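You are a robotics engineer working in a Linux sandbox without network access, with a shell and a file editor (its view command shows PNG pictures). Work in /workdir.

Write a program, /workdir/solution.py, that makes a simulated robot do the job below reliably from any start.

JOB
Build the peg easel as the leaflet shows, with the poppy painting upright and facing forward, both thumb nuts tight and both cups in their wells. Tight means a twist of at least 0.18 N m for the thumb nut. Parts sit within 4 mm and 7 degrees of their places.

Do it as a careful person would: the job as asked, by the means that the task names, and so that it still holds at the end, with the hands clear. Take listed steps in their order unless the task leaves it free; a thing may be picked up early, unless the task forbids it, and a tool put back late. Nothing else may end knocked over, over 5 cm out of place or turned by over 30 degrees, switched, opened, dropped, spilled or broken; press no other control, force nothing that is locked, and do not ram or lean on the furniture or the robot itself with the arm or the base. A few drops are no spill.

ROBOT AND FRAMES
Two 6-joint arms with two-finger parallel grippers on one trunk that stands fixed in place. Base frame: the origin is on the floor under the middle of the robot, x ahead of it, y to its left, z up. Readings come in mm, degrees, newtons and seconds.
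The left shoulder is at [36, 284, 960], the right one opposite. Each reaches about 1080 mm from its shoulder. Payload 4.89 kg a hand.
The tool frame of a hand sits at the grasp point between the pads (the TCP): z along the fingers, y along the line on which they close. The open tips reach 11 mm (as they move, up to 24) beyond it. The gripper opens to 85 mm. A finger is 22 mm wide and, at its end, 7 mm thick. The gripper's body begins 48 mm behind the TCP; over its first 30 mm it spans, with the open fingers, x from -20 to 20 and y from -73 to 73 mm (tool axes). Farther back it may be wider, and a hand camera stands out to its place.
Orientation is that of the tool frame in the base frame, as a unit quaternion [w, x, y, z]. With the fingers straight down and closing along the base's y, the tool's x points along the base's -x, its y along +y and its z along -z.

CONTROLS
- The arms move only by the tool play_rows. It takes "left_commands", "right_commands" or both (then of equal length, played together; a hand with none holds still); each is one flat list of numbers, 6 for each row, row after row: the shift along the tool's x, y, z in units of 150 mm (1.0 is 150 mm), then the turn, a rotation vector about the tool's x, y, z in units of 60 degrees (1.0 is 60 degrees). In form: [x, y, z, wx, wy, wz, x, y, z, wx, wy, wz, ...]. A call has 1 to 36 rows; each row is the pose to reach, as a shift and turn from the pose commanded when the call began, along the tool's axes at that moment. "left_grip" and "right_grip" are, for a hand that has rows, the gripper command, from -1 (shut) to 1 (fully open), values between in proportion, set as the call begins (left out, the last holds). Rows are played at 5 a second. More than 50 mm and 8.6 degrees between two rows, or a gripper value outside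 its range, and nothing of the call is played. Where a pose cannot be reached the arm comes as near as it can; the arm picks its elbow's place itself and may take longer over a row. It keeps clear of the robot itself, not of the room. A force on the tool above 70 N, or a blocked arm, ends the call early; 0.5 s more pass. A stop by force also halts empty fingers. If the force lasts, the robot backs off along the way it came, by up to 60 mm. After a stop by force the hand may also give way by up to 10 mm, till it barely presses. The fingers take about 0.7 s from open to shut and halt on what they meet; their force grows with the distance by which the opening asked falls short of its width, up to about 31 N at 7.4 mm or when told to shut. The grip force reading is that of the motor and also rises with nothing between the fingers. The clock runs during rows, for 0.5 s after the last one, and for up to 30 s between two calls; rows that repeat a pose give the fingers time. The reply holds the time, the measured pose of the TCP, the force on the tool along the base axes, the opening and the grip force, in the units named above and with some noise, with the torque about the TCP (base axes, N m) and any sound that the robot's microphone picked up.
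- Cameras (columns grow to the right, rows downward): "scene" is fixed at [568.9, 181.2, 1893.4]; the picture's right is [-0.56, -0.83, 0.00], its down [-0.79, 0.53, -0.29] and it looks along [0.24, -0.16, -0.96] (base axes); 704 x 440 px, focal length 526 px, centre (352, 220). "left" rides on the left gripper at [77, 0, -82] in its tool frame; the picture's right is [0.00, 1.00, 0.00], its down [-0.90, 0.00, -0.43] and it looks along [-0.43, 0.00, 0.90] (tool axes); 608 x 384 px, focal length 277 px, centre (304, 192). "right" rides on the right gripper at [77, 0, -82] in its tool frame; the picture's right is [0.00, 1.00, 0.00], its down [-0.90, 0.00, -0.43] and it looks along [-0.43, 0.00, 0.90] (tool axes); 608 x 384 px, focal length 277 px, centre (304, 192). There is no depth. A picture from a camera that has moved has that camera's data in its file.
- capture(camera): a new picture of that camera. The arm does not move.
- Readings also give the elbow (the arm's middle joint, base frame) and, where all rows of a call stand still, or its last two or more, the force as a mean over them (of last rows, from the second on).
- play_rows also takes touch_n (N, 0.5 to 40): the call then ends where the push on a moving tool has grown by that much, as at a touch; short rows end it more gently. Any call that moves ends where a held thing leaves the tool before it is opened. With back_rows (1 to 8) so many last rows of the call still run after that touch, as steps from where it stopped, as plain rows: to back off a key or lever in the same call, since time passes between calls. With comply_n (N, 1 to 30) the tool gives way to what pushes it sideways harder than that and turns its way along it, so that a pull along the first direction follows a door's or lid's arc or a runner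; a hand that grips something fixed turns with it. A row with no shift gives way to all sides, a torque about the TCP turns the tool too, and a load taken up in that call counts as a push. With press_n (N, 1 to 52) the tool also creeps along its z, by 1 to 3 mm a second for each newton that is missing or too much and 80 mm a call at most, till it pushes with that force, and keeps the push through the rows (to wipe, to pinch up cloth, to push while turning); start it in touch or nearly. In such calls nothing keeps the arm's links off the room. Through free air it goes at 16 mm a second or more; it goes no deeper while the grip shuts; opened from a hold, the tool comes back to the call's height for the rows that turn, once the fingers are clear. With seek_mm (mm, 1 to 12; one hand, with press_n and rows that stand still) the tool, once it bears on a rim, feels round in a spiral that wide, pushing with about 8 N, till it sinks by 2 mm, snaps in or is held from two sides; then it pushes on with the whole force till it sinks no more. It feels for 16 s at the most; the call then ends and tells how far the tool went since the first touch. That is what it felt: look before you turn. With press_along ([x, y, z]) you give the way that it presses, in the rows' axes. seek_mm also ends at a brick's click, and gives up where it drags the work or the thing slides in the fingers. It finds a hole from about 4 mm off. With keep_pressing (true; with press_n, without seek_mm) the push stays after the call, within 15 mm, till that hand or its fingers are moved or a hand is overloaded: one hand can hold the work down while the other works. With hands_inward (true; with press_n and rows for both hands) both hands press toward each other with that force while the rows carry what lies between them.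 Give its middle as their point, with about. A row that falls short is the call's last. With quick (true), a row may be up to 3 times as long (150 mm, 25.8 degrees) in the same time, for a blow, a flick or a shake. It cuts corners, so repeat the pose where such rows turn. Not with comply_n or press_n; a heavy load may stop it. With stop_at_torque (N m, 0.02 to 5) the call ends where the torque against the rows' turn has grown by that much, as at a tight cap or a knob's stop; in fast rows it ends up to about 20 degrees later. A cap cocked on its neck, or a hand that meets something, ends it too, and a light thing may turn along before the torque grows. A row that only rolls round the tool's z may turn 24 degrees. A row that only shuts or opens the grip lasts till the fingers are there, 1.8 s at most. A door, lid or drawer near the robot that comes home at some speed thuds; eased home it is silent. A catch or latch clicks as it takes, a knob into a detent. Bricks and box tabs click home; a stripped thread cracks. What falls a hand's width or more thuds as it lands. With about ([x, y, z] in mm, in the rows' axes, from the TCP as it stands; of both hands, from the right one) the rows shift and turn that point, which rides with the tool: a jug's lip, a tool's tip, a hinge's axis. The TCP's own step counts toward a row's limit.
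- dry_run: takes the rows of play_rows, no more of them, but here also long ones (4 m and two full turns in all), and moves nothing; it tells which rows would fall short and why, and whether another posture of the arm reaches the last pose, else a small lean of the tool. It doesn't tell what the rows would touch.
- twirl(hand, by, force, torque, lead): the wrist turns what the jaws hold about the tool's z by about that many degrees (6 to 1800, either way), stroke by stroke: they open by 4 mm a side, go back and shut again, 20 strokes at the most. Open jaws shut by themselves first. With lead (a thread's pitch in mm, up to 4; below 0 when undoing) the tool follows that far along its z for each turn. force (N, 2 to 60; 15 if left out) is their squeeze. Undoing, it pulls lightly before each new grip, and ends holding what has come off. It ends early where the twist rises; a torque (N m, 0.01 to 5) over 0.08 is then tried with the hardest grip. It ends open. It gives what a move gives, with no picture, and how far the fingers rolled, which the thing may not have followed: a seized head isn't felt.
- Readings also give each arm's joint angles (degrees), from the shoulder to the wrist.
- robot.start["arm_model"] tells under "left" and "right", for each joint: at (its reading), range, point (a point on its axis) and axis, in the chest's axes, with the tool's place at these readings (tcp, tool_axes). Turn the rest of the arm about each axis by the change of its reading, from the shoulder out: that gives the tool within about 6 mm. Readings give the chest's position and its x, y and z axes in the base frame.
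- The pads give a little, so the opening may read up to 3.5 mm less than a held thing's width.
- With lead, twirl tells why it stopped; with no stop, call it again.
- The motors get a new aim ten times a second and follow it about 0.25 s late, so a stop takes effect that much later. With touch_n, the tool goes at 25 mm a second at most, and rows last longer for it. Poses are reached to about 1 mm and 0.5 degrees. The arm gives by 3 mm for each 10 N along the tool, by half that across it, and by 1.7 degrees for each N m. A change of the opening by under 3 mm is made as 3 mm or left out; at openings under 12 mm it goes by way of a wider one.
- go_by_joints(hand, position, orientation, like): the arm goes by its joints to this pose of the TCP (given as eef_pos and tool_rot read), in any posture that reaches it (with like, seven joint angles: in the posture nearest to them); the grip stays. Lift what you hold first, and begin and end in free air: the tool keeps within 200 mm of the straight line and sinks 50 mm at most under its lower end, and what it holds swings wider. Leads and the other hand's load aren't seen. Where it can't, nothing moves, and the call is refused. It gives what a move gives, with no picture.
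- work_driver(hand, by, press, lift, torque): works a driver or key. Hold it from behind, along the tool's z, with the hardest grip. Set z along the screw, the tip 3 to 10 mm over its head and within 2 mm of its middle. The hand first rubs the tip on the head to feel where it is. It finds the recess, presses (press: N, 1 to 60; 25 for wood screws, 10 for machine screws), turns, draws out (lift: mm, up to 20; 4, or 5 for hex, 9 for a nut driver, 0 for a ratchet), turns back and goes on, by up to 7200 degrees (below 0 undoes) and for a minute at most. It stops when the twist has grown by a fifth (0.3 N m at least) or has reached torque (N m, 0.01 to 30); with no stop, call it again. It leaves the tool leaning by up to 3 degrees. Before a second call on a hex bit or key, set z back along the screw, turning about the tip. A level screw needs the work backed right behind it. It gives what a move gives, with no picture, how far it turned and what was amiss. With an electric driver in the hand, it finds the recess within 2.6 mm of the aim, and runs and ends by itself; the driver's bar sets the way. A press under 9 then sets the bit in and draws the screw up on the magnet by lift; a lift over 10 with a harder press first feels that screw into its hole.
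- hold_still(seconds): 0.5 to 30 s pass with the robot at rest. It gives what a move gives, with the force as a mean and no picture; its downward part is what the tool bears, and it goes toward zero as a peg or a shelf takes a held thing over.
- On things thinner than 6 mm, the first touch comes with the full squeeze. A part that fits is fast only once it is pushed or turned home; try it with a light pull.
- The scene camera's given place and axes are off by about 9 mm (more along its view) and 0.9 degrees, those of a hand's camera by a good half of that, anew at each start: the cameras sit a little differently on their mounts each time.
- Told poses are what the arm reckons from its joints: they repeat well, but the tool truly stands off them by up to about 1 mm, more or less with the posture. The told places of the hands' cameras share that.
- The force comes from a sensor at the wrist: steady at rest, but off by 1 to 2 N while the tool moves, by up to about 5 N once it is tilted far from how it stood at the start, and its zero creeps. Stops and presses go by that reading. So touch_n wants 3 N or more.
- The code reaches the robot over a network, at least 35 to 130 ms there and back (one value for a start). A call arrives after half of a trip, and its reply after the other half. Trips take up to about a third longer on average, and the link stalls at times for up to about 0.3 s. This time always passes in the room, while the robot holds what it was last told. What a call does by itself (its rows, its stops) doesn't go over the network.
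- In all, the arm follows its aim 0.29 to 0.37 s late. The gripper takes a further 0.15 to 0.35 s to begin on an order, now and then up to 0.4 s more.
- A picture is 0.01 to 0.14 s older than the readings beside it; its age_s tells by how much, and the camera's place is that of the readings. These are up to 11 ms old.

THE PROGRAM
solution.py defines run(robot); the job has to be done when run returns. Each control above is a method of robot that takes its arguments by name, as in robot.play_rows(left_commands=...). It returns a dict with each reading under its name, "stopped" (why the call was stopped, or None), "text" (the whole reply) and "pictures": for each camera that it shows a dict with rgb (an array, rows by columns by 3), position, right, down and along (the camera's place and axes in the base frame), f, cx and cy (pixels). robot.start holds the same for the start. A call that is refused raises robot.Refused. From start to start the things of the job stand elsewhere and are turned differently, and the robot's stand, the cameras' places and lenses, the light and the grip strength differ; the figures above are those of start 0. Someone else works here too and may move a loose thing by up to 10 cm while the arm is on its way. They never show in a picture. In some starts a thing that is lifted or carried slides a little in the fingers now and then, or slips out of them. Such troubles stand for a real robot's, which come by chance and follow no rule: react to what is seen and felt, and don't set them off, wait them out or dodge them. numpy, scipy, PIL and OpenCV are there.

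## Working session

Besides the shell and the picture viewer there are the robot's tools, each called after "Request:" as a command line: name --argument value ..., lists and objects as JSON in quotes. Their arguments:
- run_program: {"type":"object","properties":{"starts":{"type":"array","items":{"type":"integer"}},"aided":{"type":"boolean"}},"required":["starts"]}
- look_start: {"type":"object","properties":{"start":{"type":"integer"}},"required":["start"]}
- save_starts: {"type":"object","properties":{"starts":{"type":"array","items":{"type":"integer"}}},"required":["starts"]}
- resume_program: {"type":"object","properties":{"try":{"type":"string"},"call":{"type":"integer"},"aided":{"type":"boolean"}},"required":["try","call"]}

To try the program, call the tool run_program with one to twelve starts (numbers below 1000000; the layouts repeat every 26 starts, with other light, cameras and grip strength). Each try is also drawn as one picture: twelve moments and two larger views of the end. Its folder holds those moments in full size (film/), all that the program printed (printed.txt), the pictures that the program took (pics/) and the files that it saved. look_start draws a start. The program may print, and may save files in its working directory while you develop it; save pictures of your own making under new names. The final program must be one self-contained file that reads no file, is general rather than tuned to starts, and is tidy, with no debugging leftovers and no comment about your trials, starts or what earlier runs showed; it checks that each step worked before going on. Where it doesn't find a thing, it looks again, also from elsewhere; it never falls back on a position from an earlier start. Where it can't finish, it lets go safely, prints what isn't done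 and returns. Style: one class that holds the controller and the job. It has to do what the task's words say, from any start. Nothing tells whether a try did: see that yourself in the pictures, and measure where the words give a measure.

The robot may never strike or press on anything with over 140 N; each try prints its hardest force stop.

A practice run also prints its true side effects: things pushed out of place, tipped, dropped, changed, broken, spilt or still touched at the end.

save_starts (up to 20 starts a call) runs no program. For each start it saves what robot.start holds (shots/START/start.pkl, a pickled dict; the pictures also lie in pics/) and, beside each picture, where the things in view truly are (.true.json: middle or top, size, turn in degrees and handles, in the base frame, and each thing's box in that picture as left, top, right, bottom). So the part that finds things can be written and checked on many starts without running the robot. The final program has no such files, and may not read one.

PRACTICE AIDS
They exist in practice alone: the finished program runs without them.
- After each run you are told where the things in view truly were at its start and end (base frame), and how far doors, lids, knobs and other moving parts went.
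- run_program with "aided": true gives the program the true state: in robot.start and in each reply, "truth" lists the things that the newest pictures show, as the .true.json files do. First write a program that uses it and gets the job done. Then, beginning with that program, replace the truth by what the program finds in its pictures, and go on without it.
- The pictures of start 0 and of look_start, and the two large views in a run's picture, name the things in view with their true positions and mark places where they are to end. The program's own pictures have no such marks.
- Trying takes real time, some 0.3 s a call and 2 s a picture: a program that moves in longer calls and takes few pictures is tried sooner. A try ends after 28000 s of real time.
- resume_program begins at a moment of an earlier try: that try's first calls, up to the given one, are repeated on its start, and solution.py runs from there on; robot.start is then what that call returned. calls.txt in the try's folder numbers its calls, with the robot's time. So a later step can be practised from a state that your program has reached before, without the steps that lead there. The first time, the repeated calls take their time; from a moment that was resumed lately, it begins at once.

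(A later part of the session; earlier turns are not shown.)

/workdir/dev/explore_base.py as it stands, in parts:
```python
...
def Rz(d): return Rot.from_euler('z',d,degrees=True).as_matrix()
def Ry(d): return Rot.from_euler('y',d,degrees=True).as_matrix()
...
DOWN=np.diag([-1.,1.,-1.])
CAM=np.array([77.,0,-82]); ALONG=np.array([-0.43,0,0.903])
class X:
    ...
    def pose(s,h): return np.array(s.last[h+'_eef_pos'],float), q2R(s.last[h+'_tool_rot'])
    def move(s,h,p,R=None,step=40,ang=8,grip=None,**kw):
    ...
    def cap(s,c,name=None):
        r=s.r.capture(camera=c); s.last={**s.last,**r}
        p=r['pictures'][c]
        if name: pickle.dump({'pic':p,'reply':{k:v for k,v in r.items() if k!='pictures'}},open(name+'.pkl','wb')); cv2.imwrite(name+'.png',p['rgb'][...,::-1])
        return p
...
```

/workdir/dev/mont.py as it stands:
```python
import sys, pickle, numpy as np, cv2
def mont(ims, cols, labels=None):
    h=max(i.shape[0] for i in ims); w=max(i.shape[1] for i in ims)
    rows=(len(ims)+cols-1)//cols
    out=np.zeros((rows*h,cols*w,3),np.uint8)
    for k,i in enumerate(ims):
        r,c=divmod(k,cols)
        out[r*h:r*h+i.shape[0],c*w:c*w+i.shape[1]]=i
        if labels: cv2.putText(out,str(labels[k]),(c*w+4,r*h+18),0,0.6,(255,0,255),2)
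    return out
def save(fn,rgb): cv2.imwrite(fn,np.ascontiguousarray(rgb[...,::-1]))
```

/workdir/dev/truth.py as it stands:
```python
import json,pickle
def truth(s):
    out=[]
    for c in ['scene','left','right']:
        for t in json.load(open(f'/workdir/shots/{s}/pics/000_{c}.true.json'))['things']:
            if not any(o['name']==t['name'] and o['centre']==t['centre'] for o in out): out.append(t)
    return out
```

View /workdir/tmp/a.png

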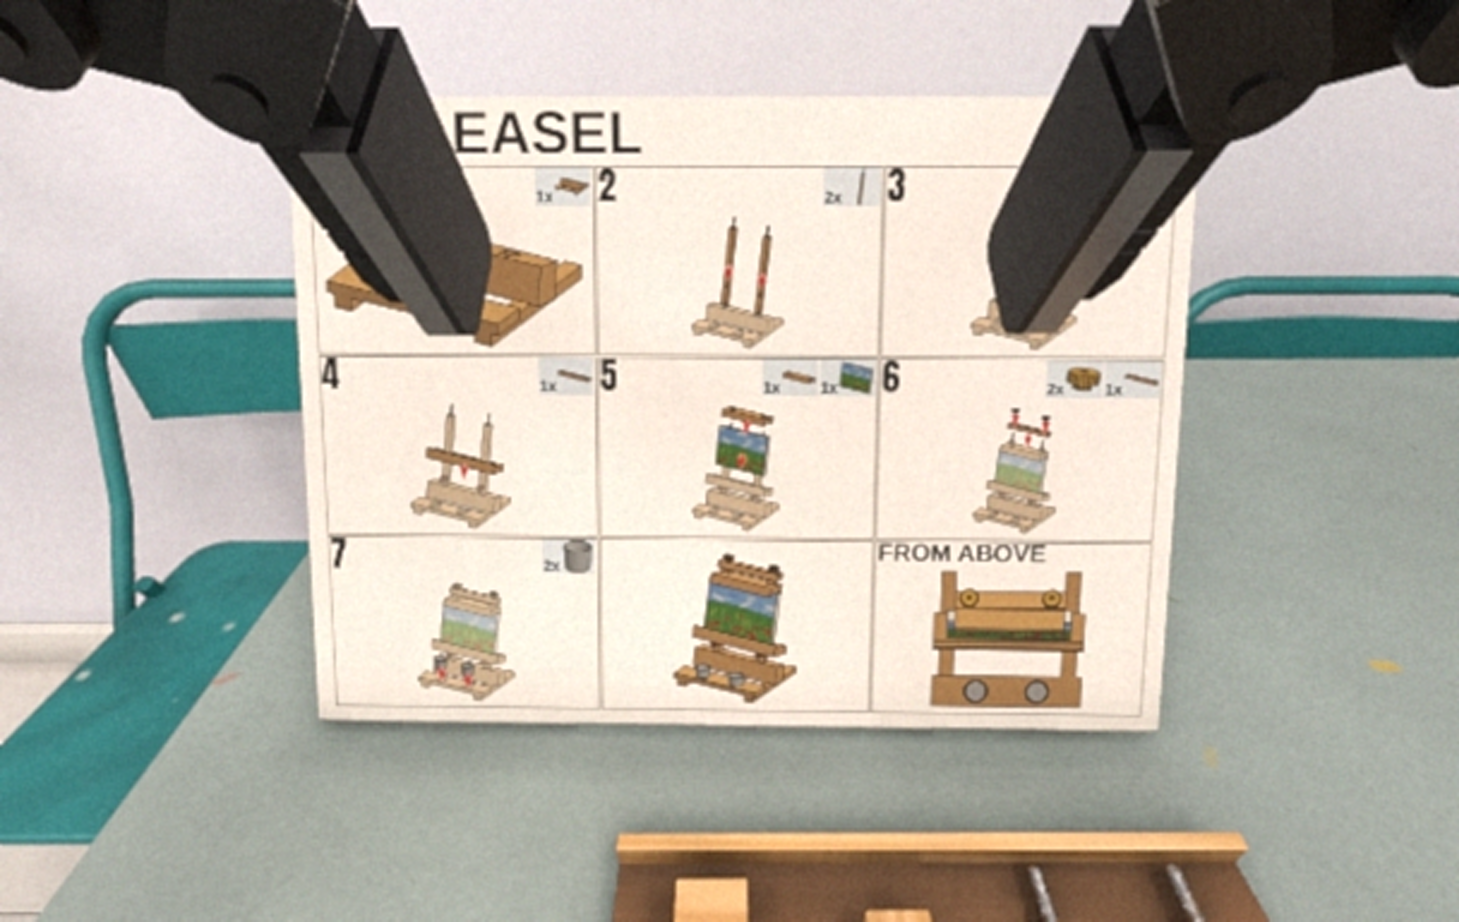

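View /workdir/tmp/b.png

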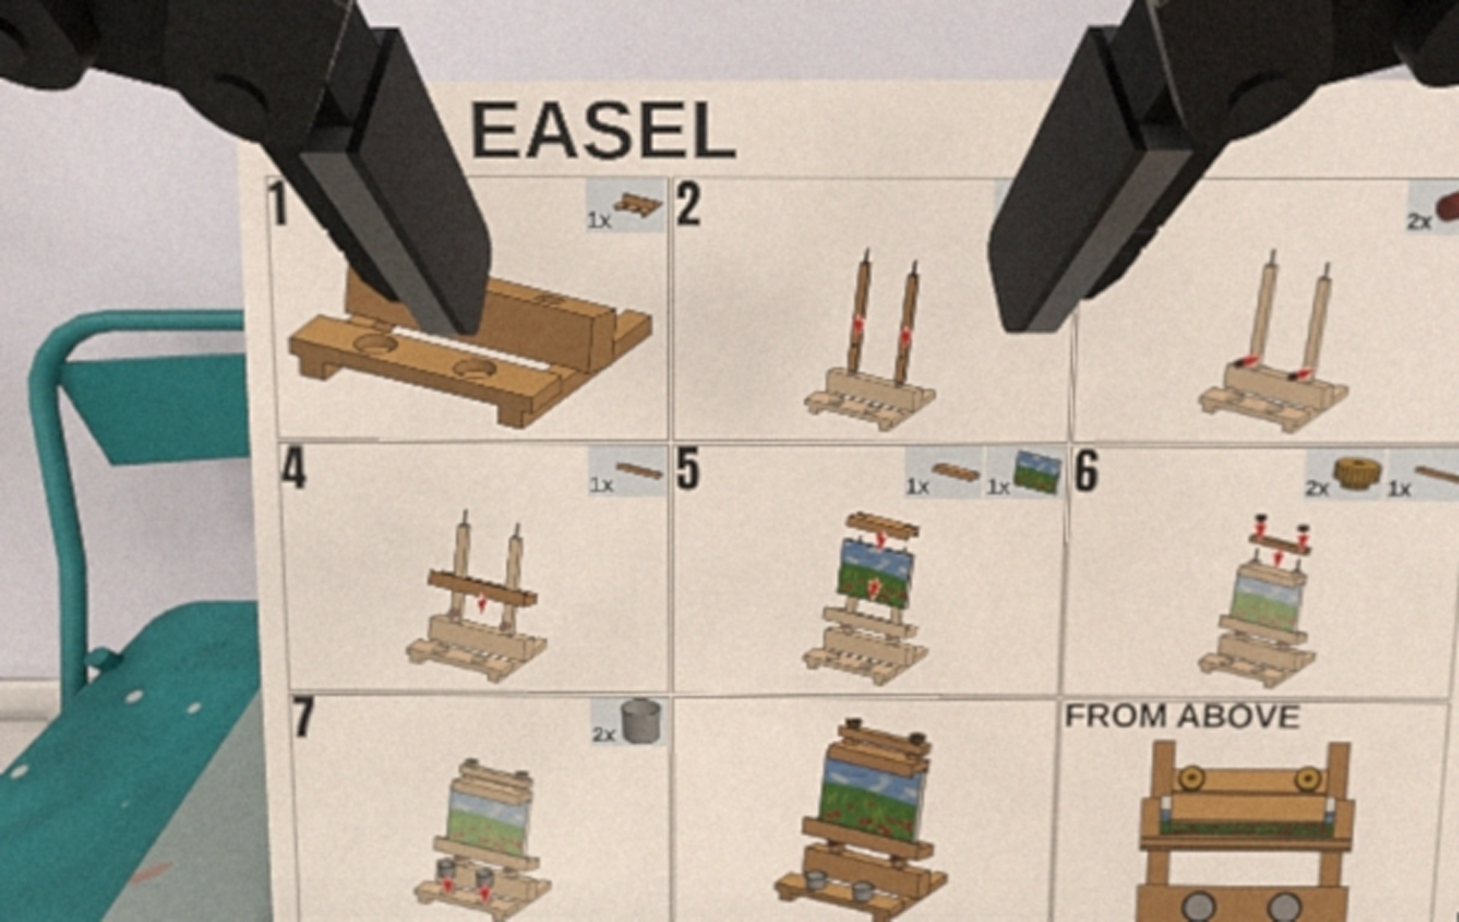

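View /workdir/tmp/d.png

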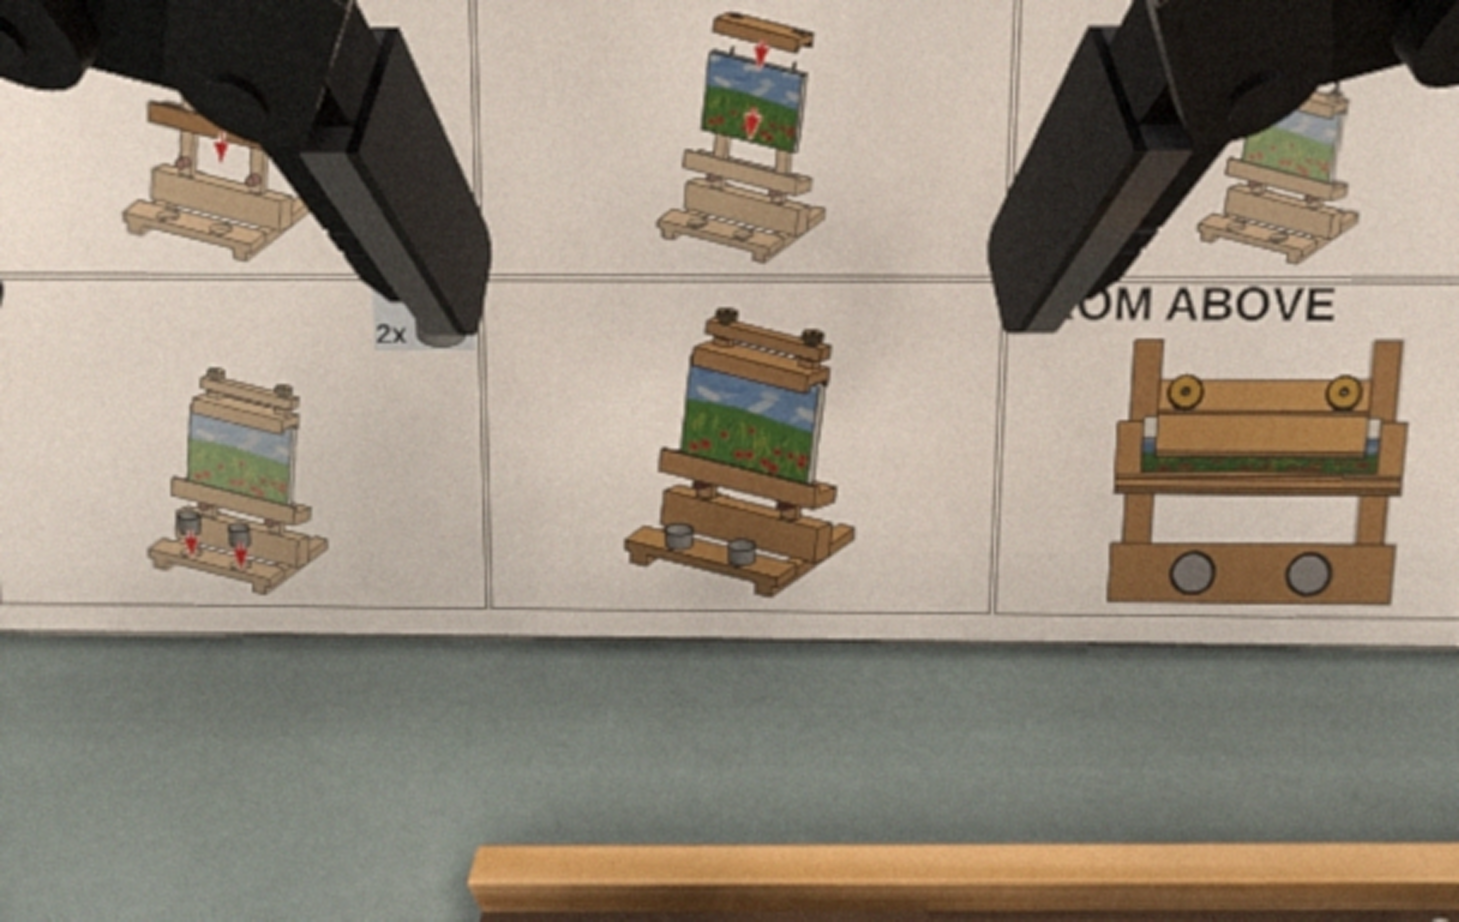

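View /workdir/tmp/e.png

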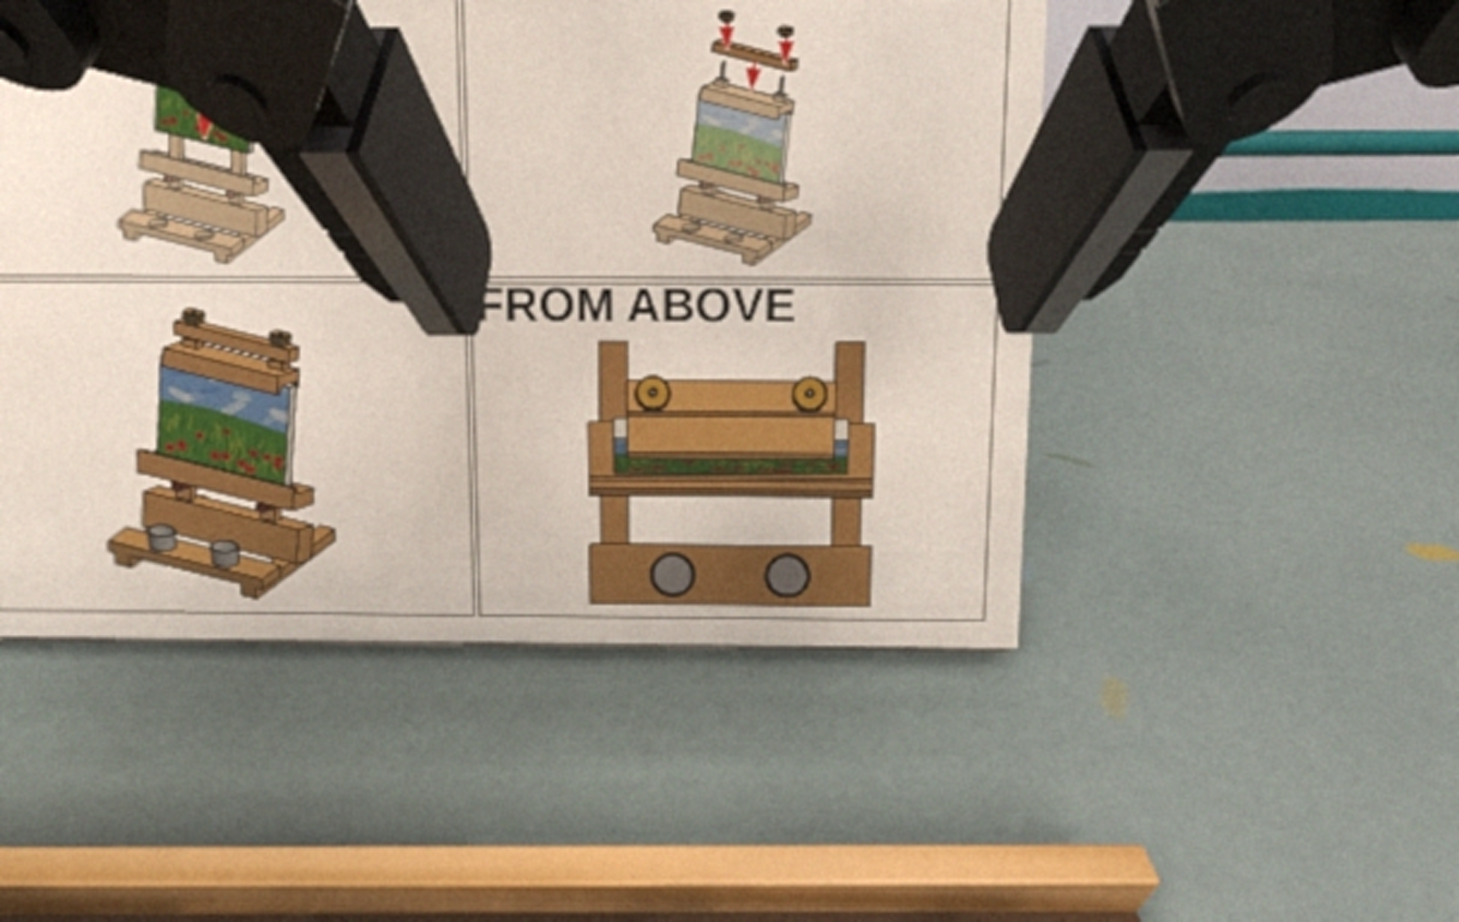

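```bash
cd /workdir; cat dev/explore_base.py > solution.py; cat >> solution.py <<'E'
def run(robot):
    x=X(robot)
    print(robot.start['truth'])
    def shot(h,name,t,dist,yaw,pitch):
        p,R=x.pose(h)
        if p[2]<930: x.move(h,[p[0],p[1],930])
        R=Rz(yaw)@Ry(pitch)@DOWN
        p=np.array(t,float)-R@ALONG*dist-R@CAM
        x.move(h,[p[0],p[1],max(p[2],930)],R)
        r=x.move(h,p,R); r=x.move(h,p,R); print(name,r['stopped'],p.round(),r[h+'_eef_pos'],r[h+'_joint angles']); x.cap(h,name)
    shot('left','small',[850,390,746],200,0,25)
    shot('left','peg',[800,400,746],170,0,0)
    shot('left','nut',[900,385,746],160,0,-10)
    shot('left','block',[920,330,760],170,0,10)
    shot('left','up_top',[860,200,760],240,90,25)
    shot('left','up_stud',[960,200,760],160,0,10)
    shot('left','up_foot',[770,200,760],160,0,0)
    shot('left','cup',[703,284,760],170,0,10)
    shot('left','base_top',[813,-14,790],230,0,25)
    shot('left','base_top2',[813,-14,790],230,-90,25)
    shot('left','base_side',[813,-14,790],230,0,-20)
    shot('left','base_back',[813,-14,790],230,-90,-20)
    x.move('left',[700,300,1050],DOWN)
    shot('right','base_front',[813,-14,790],230,90,-20)
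    shot('right','ledge_top',[860,-203,770],200,90,25)
    shot('right','ledge_end',[800,-230,760],180,0,-20)
    shot('right','holder_top',[904,-294,770],260,0,25)
    shot('right','paint',[857,-387,811],260,-70,-15)
    shot('right','paint2',[857,-387,811],260,0,-15)
    x.cap('scene','sc')
E
```

```text
(no output)
```

Request:
run_program --starts '[0]' --aided true

```text
start 0: the program ran to its end; ended at 96 s after 89 calls; force stops 0; side effects: none; picture: runs/005_start0/film.png
truly, at the start (base frame, mm): easel base middle [813.0, -14.0, 770.0], turned 0.0 degrees; easel upright middle [863.0, 205.0, 754.0], turned -90.0 degrees; easel peg middle [776.0, 379.0, 762.0], turned 1.0 degrees; dipper cup middle [703.0, 284.0, 759.0], turned 102.0 degrees; easel upright middle [863.0, 149.0, 754.0], turned -90.0 degrees; easel peg middle [819.0, 416.0, 748.0], turned 96.0 degrees; dipper cup middle [699.0, -348.0, 759.0], turned 149.0 degrees; canvas ledge middle [861.0, -203.0, 760.0], turned -1.0 degrees; poppy field painting middle [857.0, -387.0, 811.0], turned 179.0 degrees; top canvas holder middle [904.0, -294.0, 757.0], turned -1.0 degrees; head rail middle [900.0, 265.0, 754.0], turned 0.0 degrees; thumb nut middle [947.0, 404.0, 747.0], turned 102.0 degrees; thumb nut middle [882.0, 384.0, 747.0], turned 45.0 degrees; upright parts board middle [860.0, 245.0, 758.0], turned -90.0 degrees; ledge parts board middle [859.0, -292.0, 753.0], turned -91.0 degrees
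truly, at the end (base frame, mm): easel base middle [813.0, -14.0, 770.0], turned 0.0 degrees; easel upright middle [863.0, 205.0, 754.0], turned -90.0 degrees; dipper cup middle [703.0, 284.0, 759.0], turned 102.0 degrees; easel upright middle [863.0, 149.0, 754.0], turned -90.0 degrees; dipper cup middle [699.0, -348.0, 759.0], turned 149.0 degrees; canvas ledge middle [861.0, -203.0, 760.0], turned -1.0 degrees; poppy field painting middle [857.0, -387.0, 811.0], turned 179.0 degrees; top canvas holder middle [904.0, -294.0, 757.0], turned -1.0 degrees; head rail middle [900.0, 265.0, 754.0], turned 0.0 degrees; thumb nut middle [947.0, 404.0, 747.0], turned 102.0 degrees; thumb nut middle [882.0, 384.0, 747.0], turned 45.0 degrees; ledge parts board middle [859.0, -292.0, 753.0], turned -91.0 degrees; upright parts board middle [860.0, 245.0, 758.0], turned -90.0 degrees
e': [160.0, 54.0, 23.0], 'yaw': -1.0, 'tilt': 0, 'foot_top_z': [746.0, 769.0]}, {'name': 'head rail', 'centre': [900.0, 265.0, 754.0], 'size': [160.0, 24.0, 16.0], 'yaw': 0.0, 'tilt': 0, 'foot_top_z': [746.0, 762.0]}, {'name': 'thumb nut', 'centre': [947.0, 404.0, 747.0], 'size': [26.0, 26.0, 14.0], 'yaw': 102.0, 'tilt': 0, 'foot_top_z': [740.0, 754.0]}, {'name': 'thumb nut', 'centre': [882.0, 384.0, 747.0], 'size': [26.0, 26.0, 14.0], 'yaw': 45.0, 'tilt': 3, 'foot_top_z': [739.0, 756.0]}, {'name': 'upright parts board', 'centre': [860.0, 245.0, 758.0], 'size': [260.0, 300.0, 36.0], 'yaw': -90.0, 'tilt': 0, 'foot_top_z': [740.0, 776.0]}, {'name': 'ledge parts board', 'centre': [859.0, -292.0, 753.0], 'size': [260.0, 300.0, 26.0], 'yaw': -91.0, 'tilt': 0, 'foot_top_z': [740.0, 766.0]}]
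small None [884. 390. 839.] [860.6, 376.8, 899.2] [-5.9, 75.1, 0.0, 1.5, 54.1, 92.1, -5.5]
peg None [804. 400. 818.] [803.5, 400.6, 817.4] [-8.9, 44.4, 0.0, 77.1, 121.4, 90.0, -8.9]
nut None [897. 385. 809.] [897.1, 384.6, 808.1] [-7.1, 53.3, 0.0, 64.9, 128.1, 89.1, -6.9]
block None [936. 330. 830.] [932.0, 332.5, 839.8] [-3.0, 79.3, 0.0, 2.5, 72.7, 90.4, -2.7]
up_top None [860. 233. 893.] [860.3, 234.4, 893.0] [-3.7, 49.1, 0.0, 59.1, 106.5, 64.9, 85.9]
up_stud None [979. 200. 820.] [910.7, 218.9, 923.5] [0.0, 74.2, 0.0, 2.0, 66.8, 73.9, 47.7]
up_foot None [778. 200. 822.] [778.1, 199.9, 823.1] [6.9, 44.8, 0.0, 75.4, 120.4, 90.4, 7.2]
cup None [719. 284. 830.] [719.3, 283.7, 829.6] [0.3, 39.2, 0.0, 82.1, 111.2, 90.2, 0.2]
base_top None [846. -14. 913.] [802.1, 83.8, 928.4] [13.6, 72.0, 0.0, 3.5, 56.6, 85.5, 12.7]
base_top2 None [813. -47. 913.] [798.6, 78.8, 928.6] [14.2, 73.1, 0.0, 1.2, 55.3, 86.4, 9.6]
base_side None [749. -14. 901.] [749.7, -14.1, 901.0] [25.2, 42.6, 0.0, 74.2, 135.3, 98.3, 23.6]
base_back None [813.  50. 901.] [812.3, 49.3, 900.5] [11.4, 48.9, 0.0, 58.7, 111.9, 70.5, -77.6]
base_front None [813. -78. 901.] [813.0, -77.4, 900.9] [9.4, 47.5, 0.0, 61.1, 112.2, 70.4, -80.1]
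ledge_top None [ 860. -169.  863.] [860.0, -169.6, 862.8] [15.0, 62.7, 0.0, 36.3, 92.1, 114.2, -73.6]
ledge_end None [ 772. -230.  836.] [772.0, -229.8, 835.7] [5.1, 38.0, 0.0, 94.7, 152.6, 91.9, 4.8]
holder_top None [ 937. -294.  923.] [889.9, -277.5, 928.6] [0.5, 73.2, 0.0, 1.4, 62.4, 89.6, 0.3]
paint None [ 832. -318.  950.] [833.0, -318.2, 950.2] [2.0, 41.0, 0.0, 64.6, 110.5, 104.2, 71.5]
paint2 None [ 784. -387.  950.] [783.3, -386.5, 949.7] [-8.7, 28.4, 0.0, 88.1, 131.0, 88.0, -8.7]
```

```bash
cd /workdir; cat > dev/show.py <<'E'
import sys; sys.path.insert(0,'/workdir/dev')
from mont import *
import argparse
a=argparse.ArgumentParser(); a.add_argument('files',nargs='+'); a.add_argument('-s',type=float,default=1.2); a.add_argument('-c',type=int,default=2); a.add_argument('-o',default='/workdir/tmp/m.png'); a.add_argument('-r',action='store_true'); a.add_argument('-b',type=int,nargs=4)
a=a.parse_args()
ims=[]
for f in a.files:
    i=cv2.imread(f)[...,::-1]
    if a.b: i=i[a.b[1]:a.b[3],a.b[0]:a.b[2]]
    if a.r: i=i[::-1,::-1]
    ims.append(cv2.resize(i,None,fx=a.s,fy=a.s,interpolation=cv2.INTER_CUBIC))
save(a.o,mont(ims,min(a.c,len(ims)),[f.split('/')[-1][:-4] for f in a.files]))
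E
cd runs/005_start0; python3 ../../dev/show.py small.png peg.png nut.png block.png up_top.png up_foot.png -r -o /workdir/tmp/a.png;  python3 ../../dev/show.py cup.png base_top.png base_side.png base_back.png base_front.png ledge_top.png -r -o /workdir/tmp/b.png; python3 ../../dev/show.py ledge_end.png holder_top.png paint.png paint2.png -r -o /workdir/tmp/c.png
```

```text
(no output)
```

View /workdir/tmp/a.png

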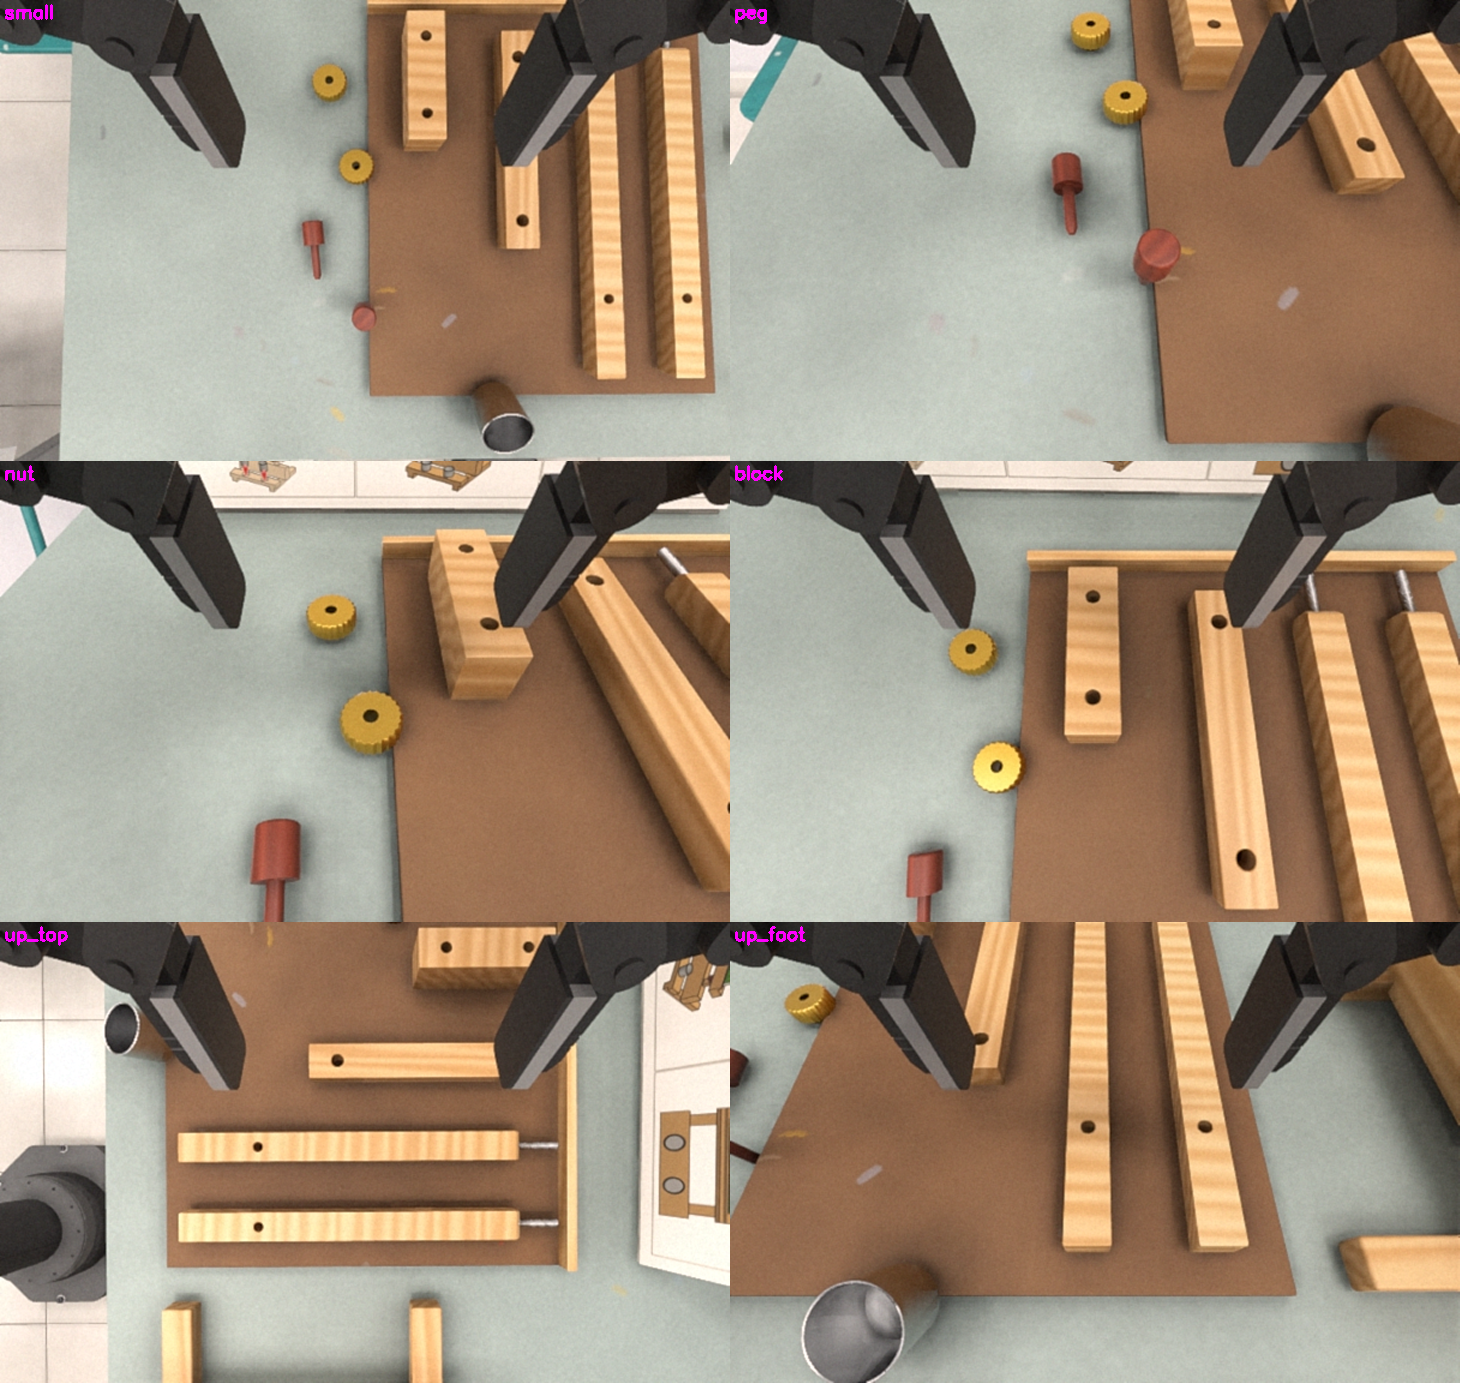

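View /workdir/tmp/b.png

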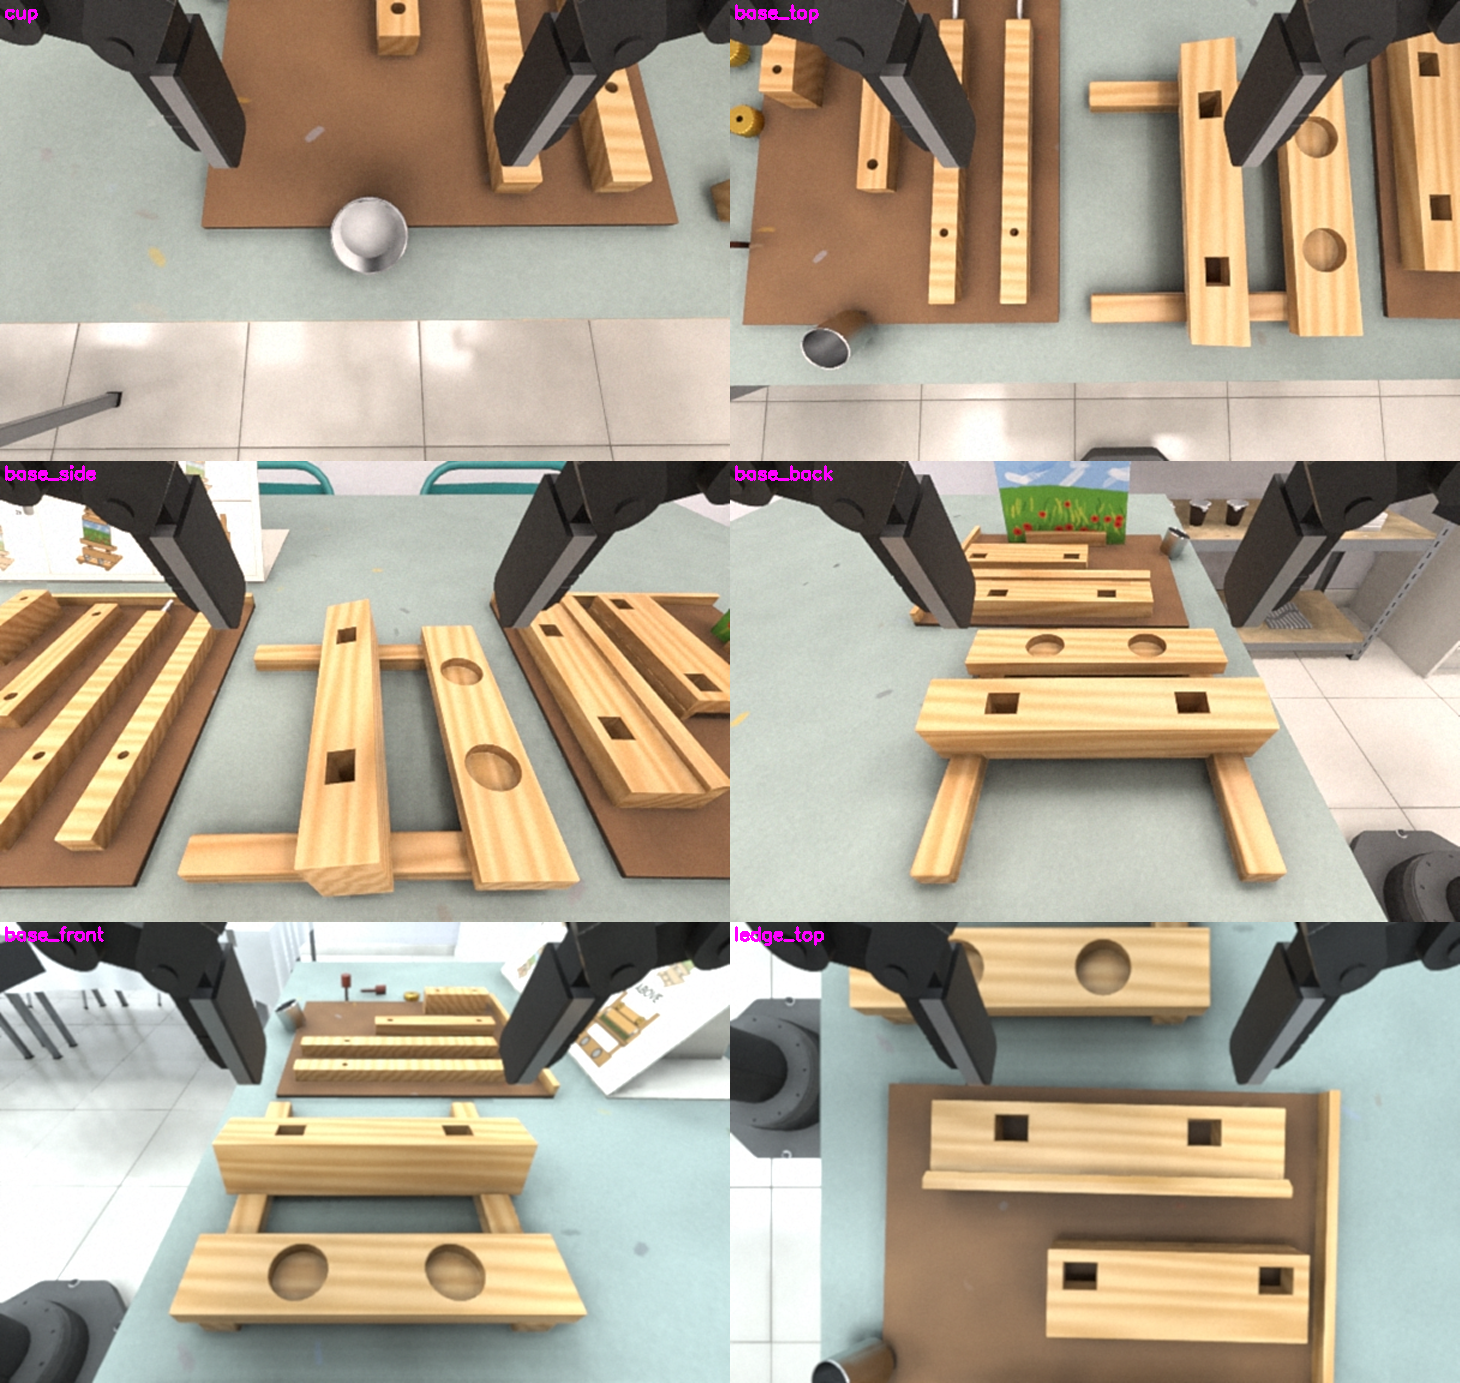

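View /workdir/tmp/c.png

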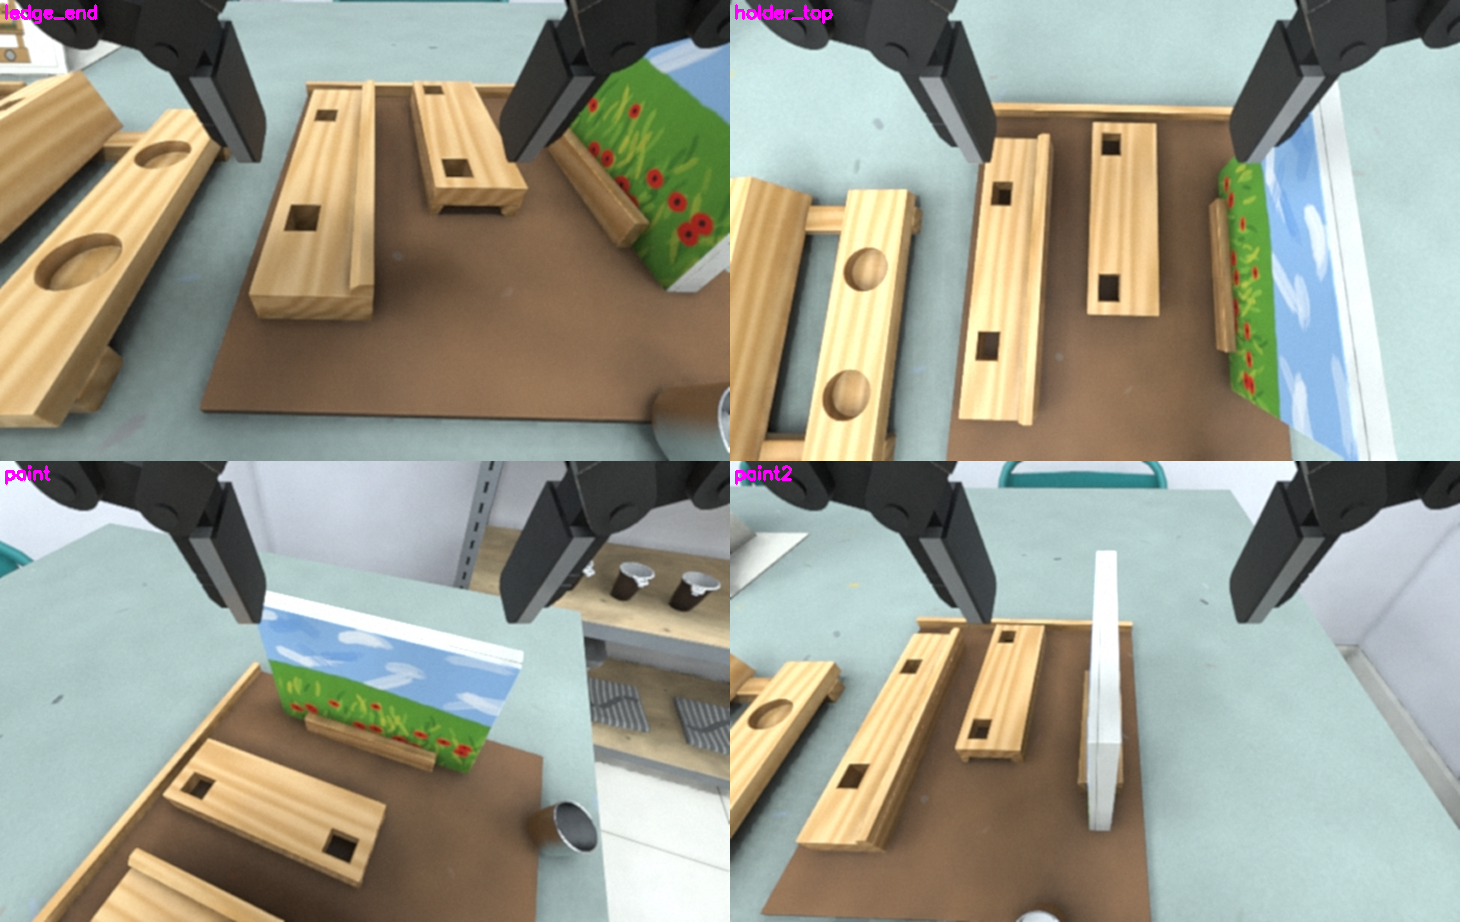

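```bash
cd /workdir; python3 -c "
import sys; sys.path.insert(0,'dev')
from truth import *
for s in range(26):
    T=truth(s); o=[]
    for n in ['upright parts board','ledge parts board','easel upright','head rail','canvas ledge','top canvas holder']:
        for t in T:
            if t['name']==n: o.append('%3d %4d %4d%s'%(*t['centre'][:2],t['yaw'],'' if t['tilt'] in(0,90) else ' T%d'%t['tilt']))
    print('%2d'%s,'|'.join(o))
"
python3 -c "
import sys; sys.path.insert(0,'dev')
from mont import *
ims=[]
for s in range(26):
    p=pickle.load(open(f'shots/{s}/start.pkl','rb'))['pictures']['scene']
    X,Y=np.meshgrid(np.arange(1150,550,-4.),np.arange(700,-700,-4.),indexing='ij')
    P=np.stack([X,Y,X*0+750],-1)-p['position']; z=P@p['along']
    ims.append(cv2.remap(p['rgb'],np.float32(p['cx']+p['f']*(P@p['right'])/z),np.float32(p['cy']+p['f']*(P@p['down'])/z),cv2.INTER_LINEAR))
save('tmp/m.png',mont(ims,4,list(range(26))))
"
```

```text
 0 860  245  -90|859 -292  -91|863  205  -90|863  149  -90|900  265    0|861 -203   -1|904 -294   -1
 1 812 -393  -94|813  105  -90|813   49  -90|850  165    0|817 -304   -4|856 -397   -4
 2 810  145  -90|810 -405  -90|813  105  -90|813   49  -90|804  176 -178|810 -316    0|855 -406    0
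 3 811  243  -90|810 -305  -90|814  203  -90|814  147  -90|867  270   13|810 -216    0|855 -306    0
 4 864  292  -84|860 -255  -90|871  252  -84|878  196  -84|919  325  179|860 -166    0|905 -256    0
 5 810 -348  -93|813  155  -90|813   99  -90|850  215    0|834 -258    6|812 -365   14
 6 810  245  -90|810 -305  -90|813  205  -90|813  149  -90|850  265    0|810 -216    0|855 -306    0
 7 863  305  -90|863  249  -90|900  365    0|868 -109    0|912 -199    0
 8 809  146  -84|791 -394  -87|816  106  -84|821   50  -84|847  169    6|786 -305    3|836 -392    3
 9 810  195  -90|791 -341  -91|813  155  -90|813   99  -90|650  272   82 T11|792 -252   -1|836 -342   -1
10 861 -287  -88|863  205  -90|863  149  -90|900  265    0|859 -198    2|906 -287    2
11 813  205  -90|813  149  -90|850  265    0|781 -213    6|835 -298    6
12 921  142  -87|926  102  -87|929   46  -87|960  164    3|920 -313    1|920 -397   -1
13 810  345  -90|802 -203  -91|813  305  -90|813  249  -90|850  365    0|804 -114   -1|847 -205   -1
14 863  205  -90|863  149  -90|900  265    0|868 -214    1|715 -173   93 T7
15 810  145  -90|829 -398  -93|813  105  -90|813   49  -90|850  165    0|835 -309   -3|874 -401   -3
16 926 -392  -87|913  105  -90|913   49  -90|950  165    0|922 -303    3|971 -391    3
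17 810  195  -90|810 -355  -90|813  155  -90|813   99  -90|850  215    0|740 -248  172|809 -340    3
18 913  105  -90|913   49  -90|950  165    0|910 -316    0|955 -406    0
19 860  245  -90|860 -298  -95|863  205  -90|863  149  -90|897  256  176|867 -209   -5|824 -300 -177
20 810  295  -90|813  255  -90|813  199  -90|850  315    0|810 -166    0|855 -256    0
21 867  293  -90|870  253  -90|869  197  -90|907  312    0|859 -150    1|907 -239    1
22 810  195  -90|797 -349  -87|813  155  -90|813   99  -90|850  215    0|792 -260    3|842 -347    3
23 810  345  -90|810 -205  -90|813  305  -90|813  249  -90|845  346   -1|810 -116    0|841 -232    5
24 860  245  -90|859 -298  -91|863  205  -90|863  149  -90|900  265    0|860 -209   -1|904 -300   -1
25 810  245  -90|817 -300  -93|813  205  -90|813  149  -90|850  265    0|834 -210   -4|862 -304   -3
```

View /workdir/tmp/m.png

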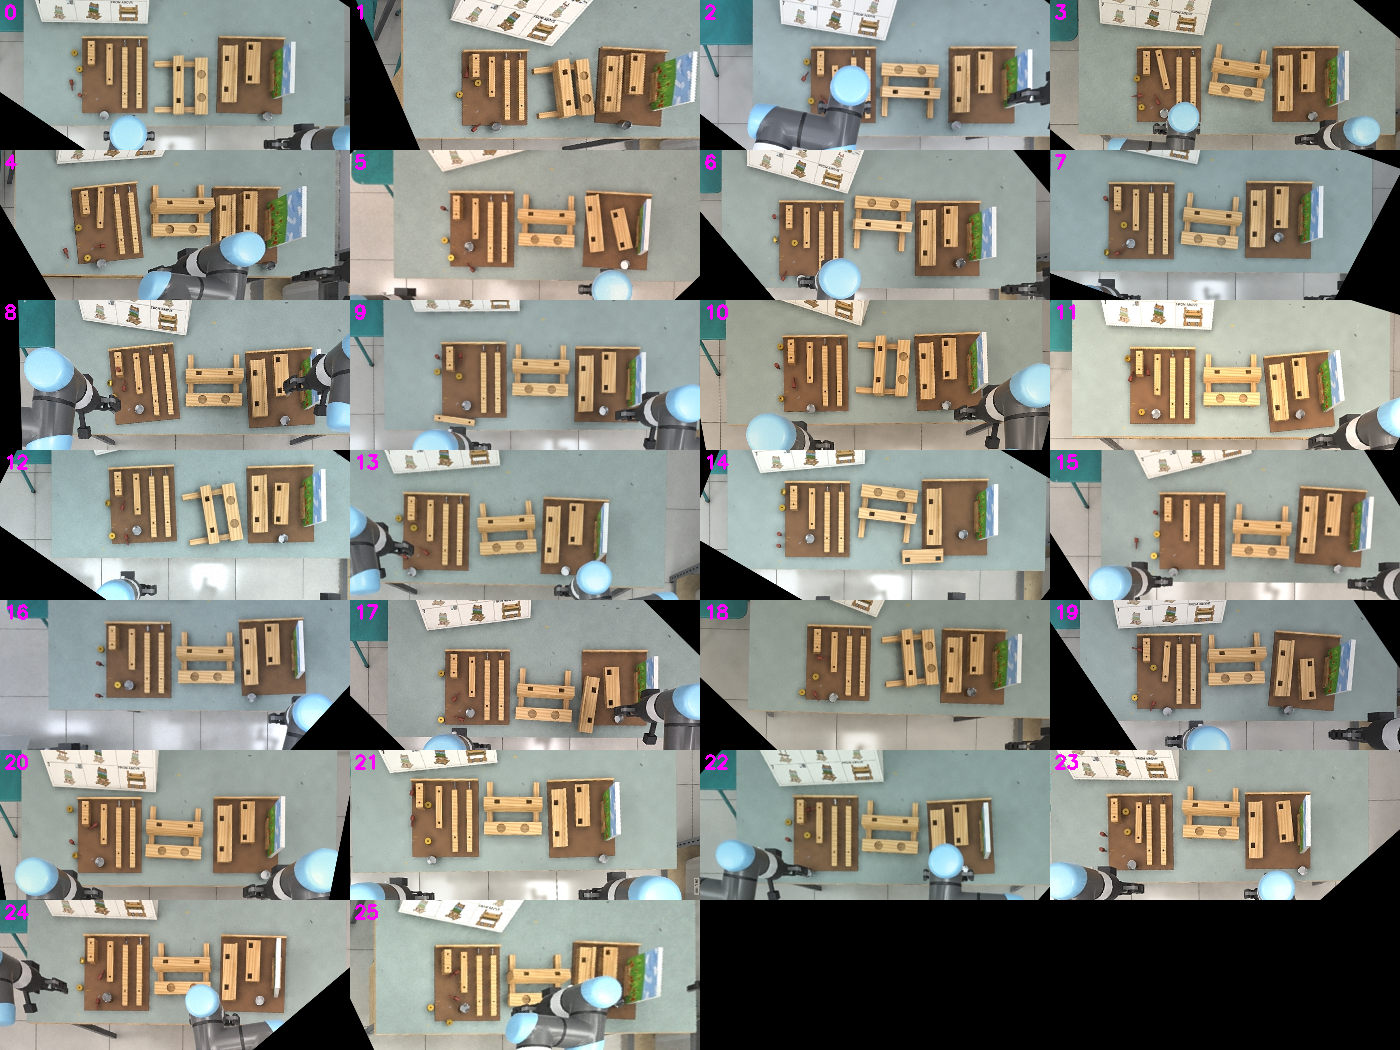

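```bash
cd /workdir; cat > dev/ortho.py <<'E'
import sys; sys.path.insert(0,'/workdir/dev')
from mont import *
def load(f): return pickle.load(open(f,'rb'))['pic']
def ortho(p,o,ex,ey,w,h,s,grid=10):
    """plane through o; ex right, ey up; w,h half sizes; s px/mm"""
    U,V=np.meshgrid(np.arange(-w,w,1/s),np.arange(h,-h,-1/s))
    P=np.array(o,float)+U[...,None]*np.array(ex,float)+V[...,None]*np.array(ey,float)-p['position']; z=P@p['along']
    im=cv2.remap(p['rgb'],np.float32(p['cx']-.5+p['f']*(P@p['right'])/z),np.float32(p['cy']-.5+p['f']*(P@p['down'])/z),cv2.INTER_CUBIC)
    for u in range(-int(w//grid)*grid,int(w)+1,grid):
        x=int((u+w)*s); cv2.line(im,(x,0),(x,8),(255,0,0)); 
        if u%(2*grid)==0: cv2.putText(im,str(u),(x-10,20),0,.35,(255,0,0))
        for v in range(-int(h//grid)*grid,int(h)+1,grid): cv2.circle(im,(x,int((h-v)*s)),1,(0,0,255),-1)
    for v in range(-int(h//grid)*grid,int(h)+1,grid):
        if v%(2*grid)==0: cv2.putText(im,str(v),(0,int((h-v)*s)+4),0,.35,(255,0,0))
    return im
E
python3 -c "
import sys; sys.path.insert(0,'dev')
from ortho import *
R='runs/005_start0/'
a=ortho(load(R+'up_top.pkl'),[863,205,762],[1,0,0],[0,1,0],150,80,4.5)
b=ortho(load(R+'ledge_top.pkl'),[861,-240,766],[1,0,0],[0,1,0],150,90,4.5)
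save('tmp/a.png',np.vstack([a,b]))
a=ortho(load(R+'base_top.pkl'),[813,-14,766],[1,0,0],[0,1,0],120,115,3)
b=ortho(load(R+'base_top.pkl'),[813,-14,796],[1,0,0],[0,1,0],120,115,3)
c=ortho(load(R+'base_side.pkl'),[703,-14,770],[0,-1,0],[0,0,1],120,40,6)
save('tmp/b.png',np.vstack([np.hstack([a,b]),c]))
"
```

```text
(no output)
```

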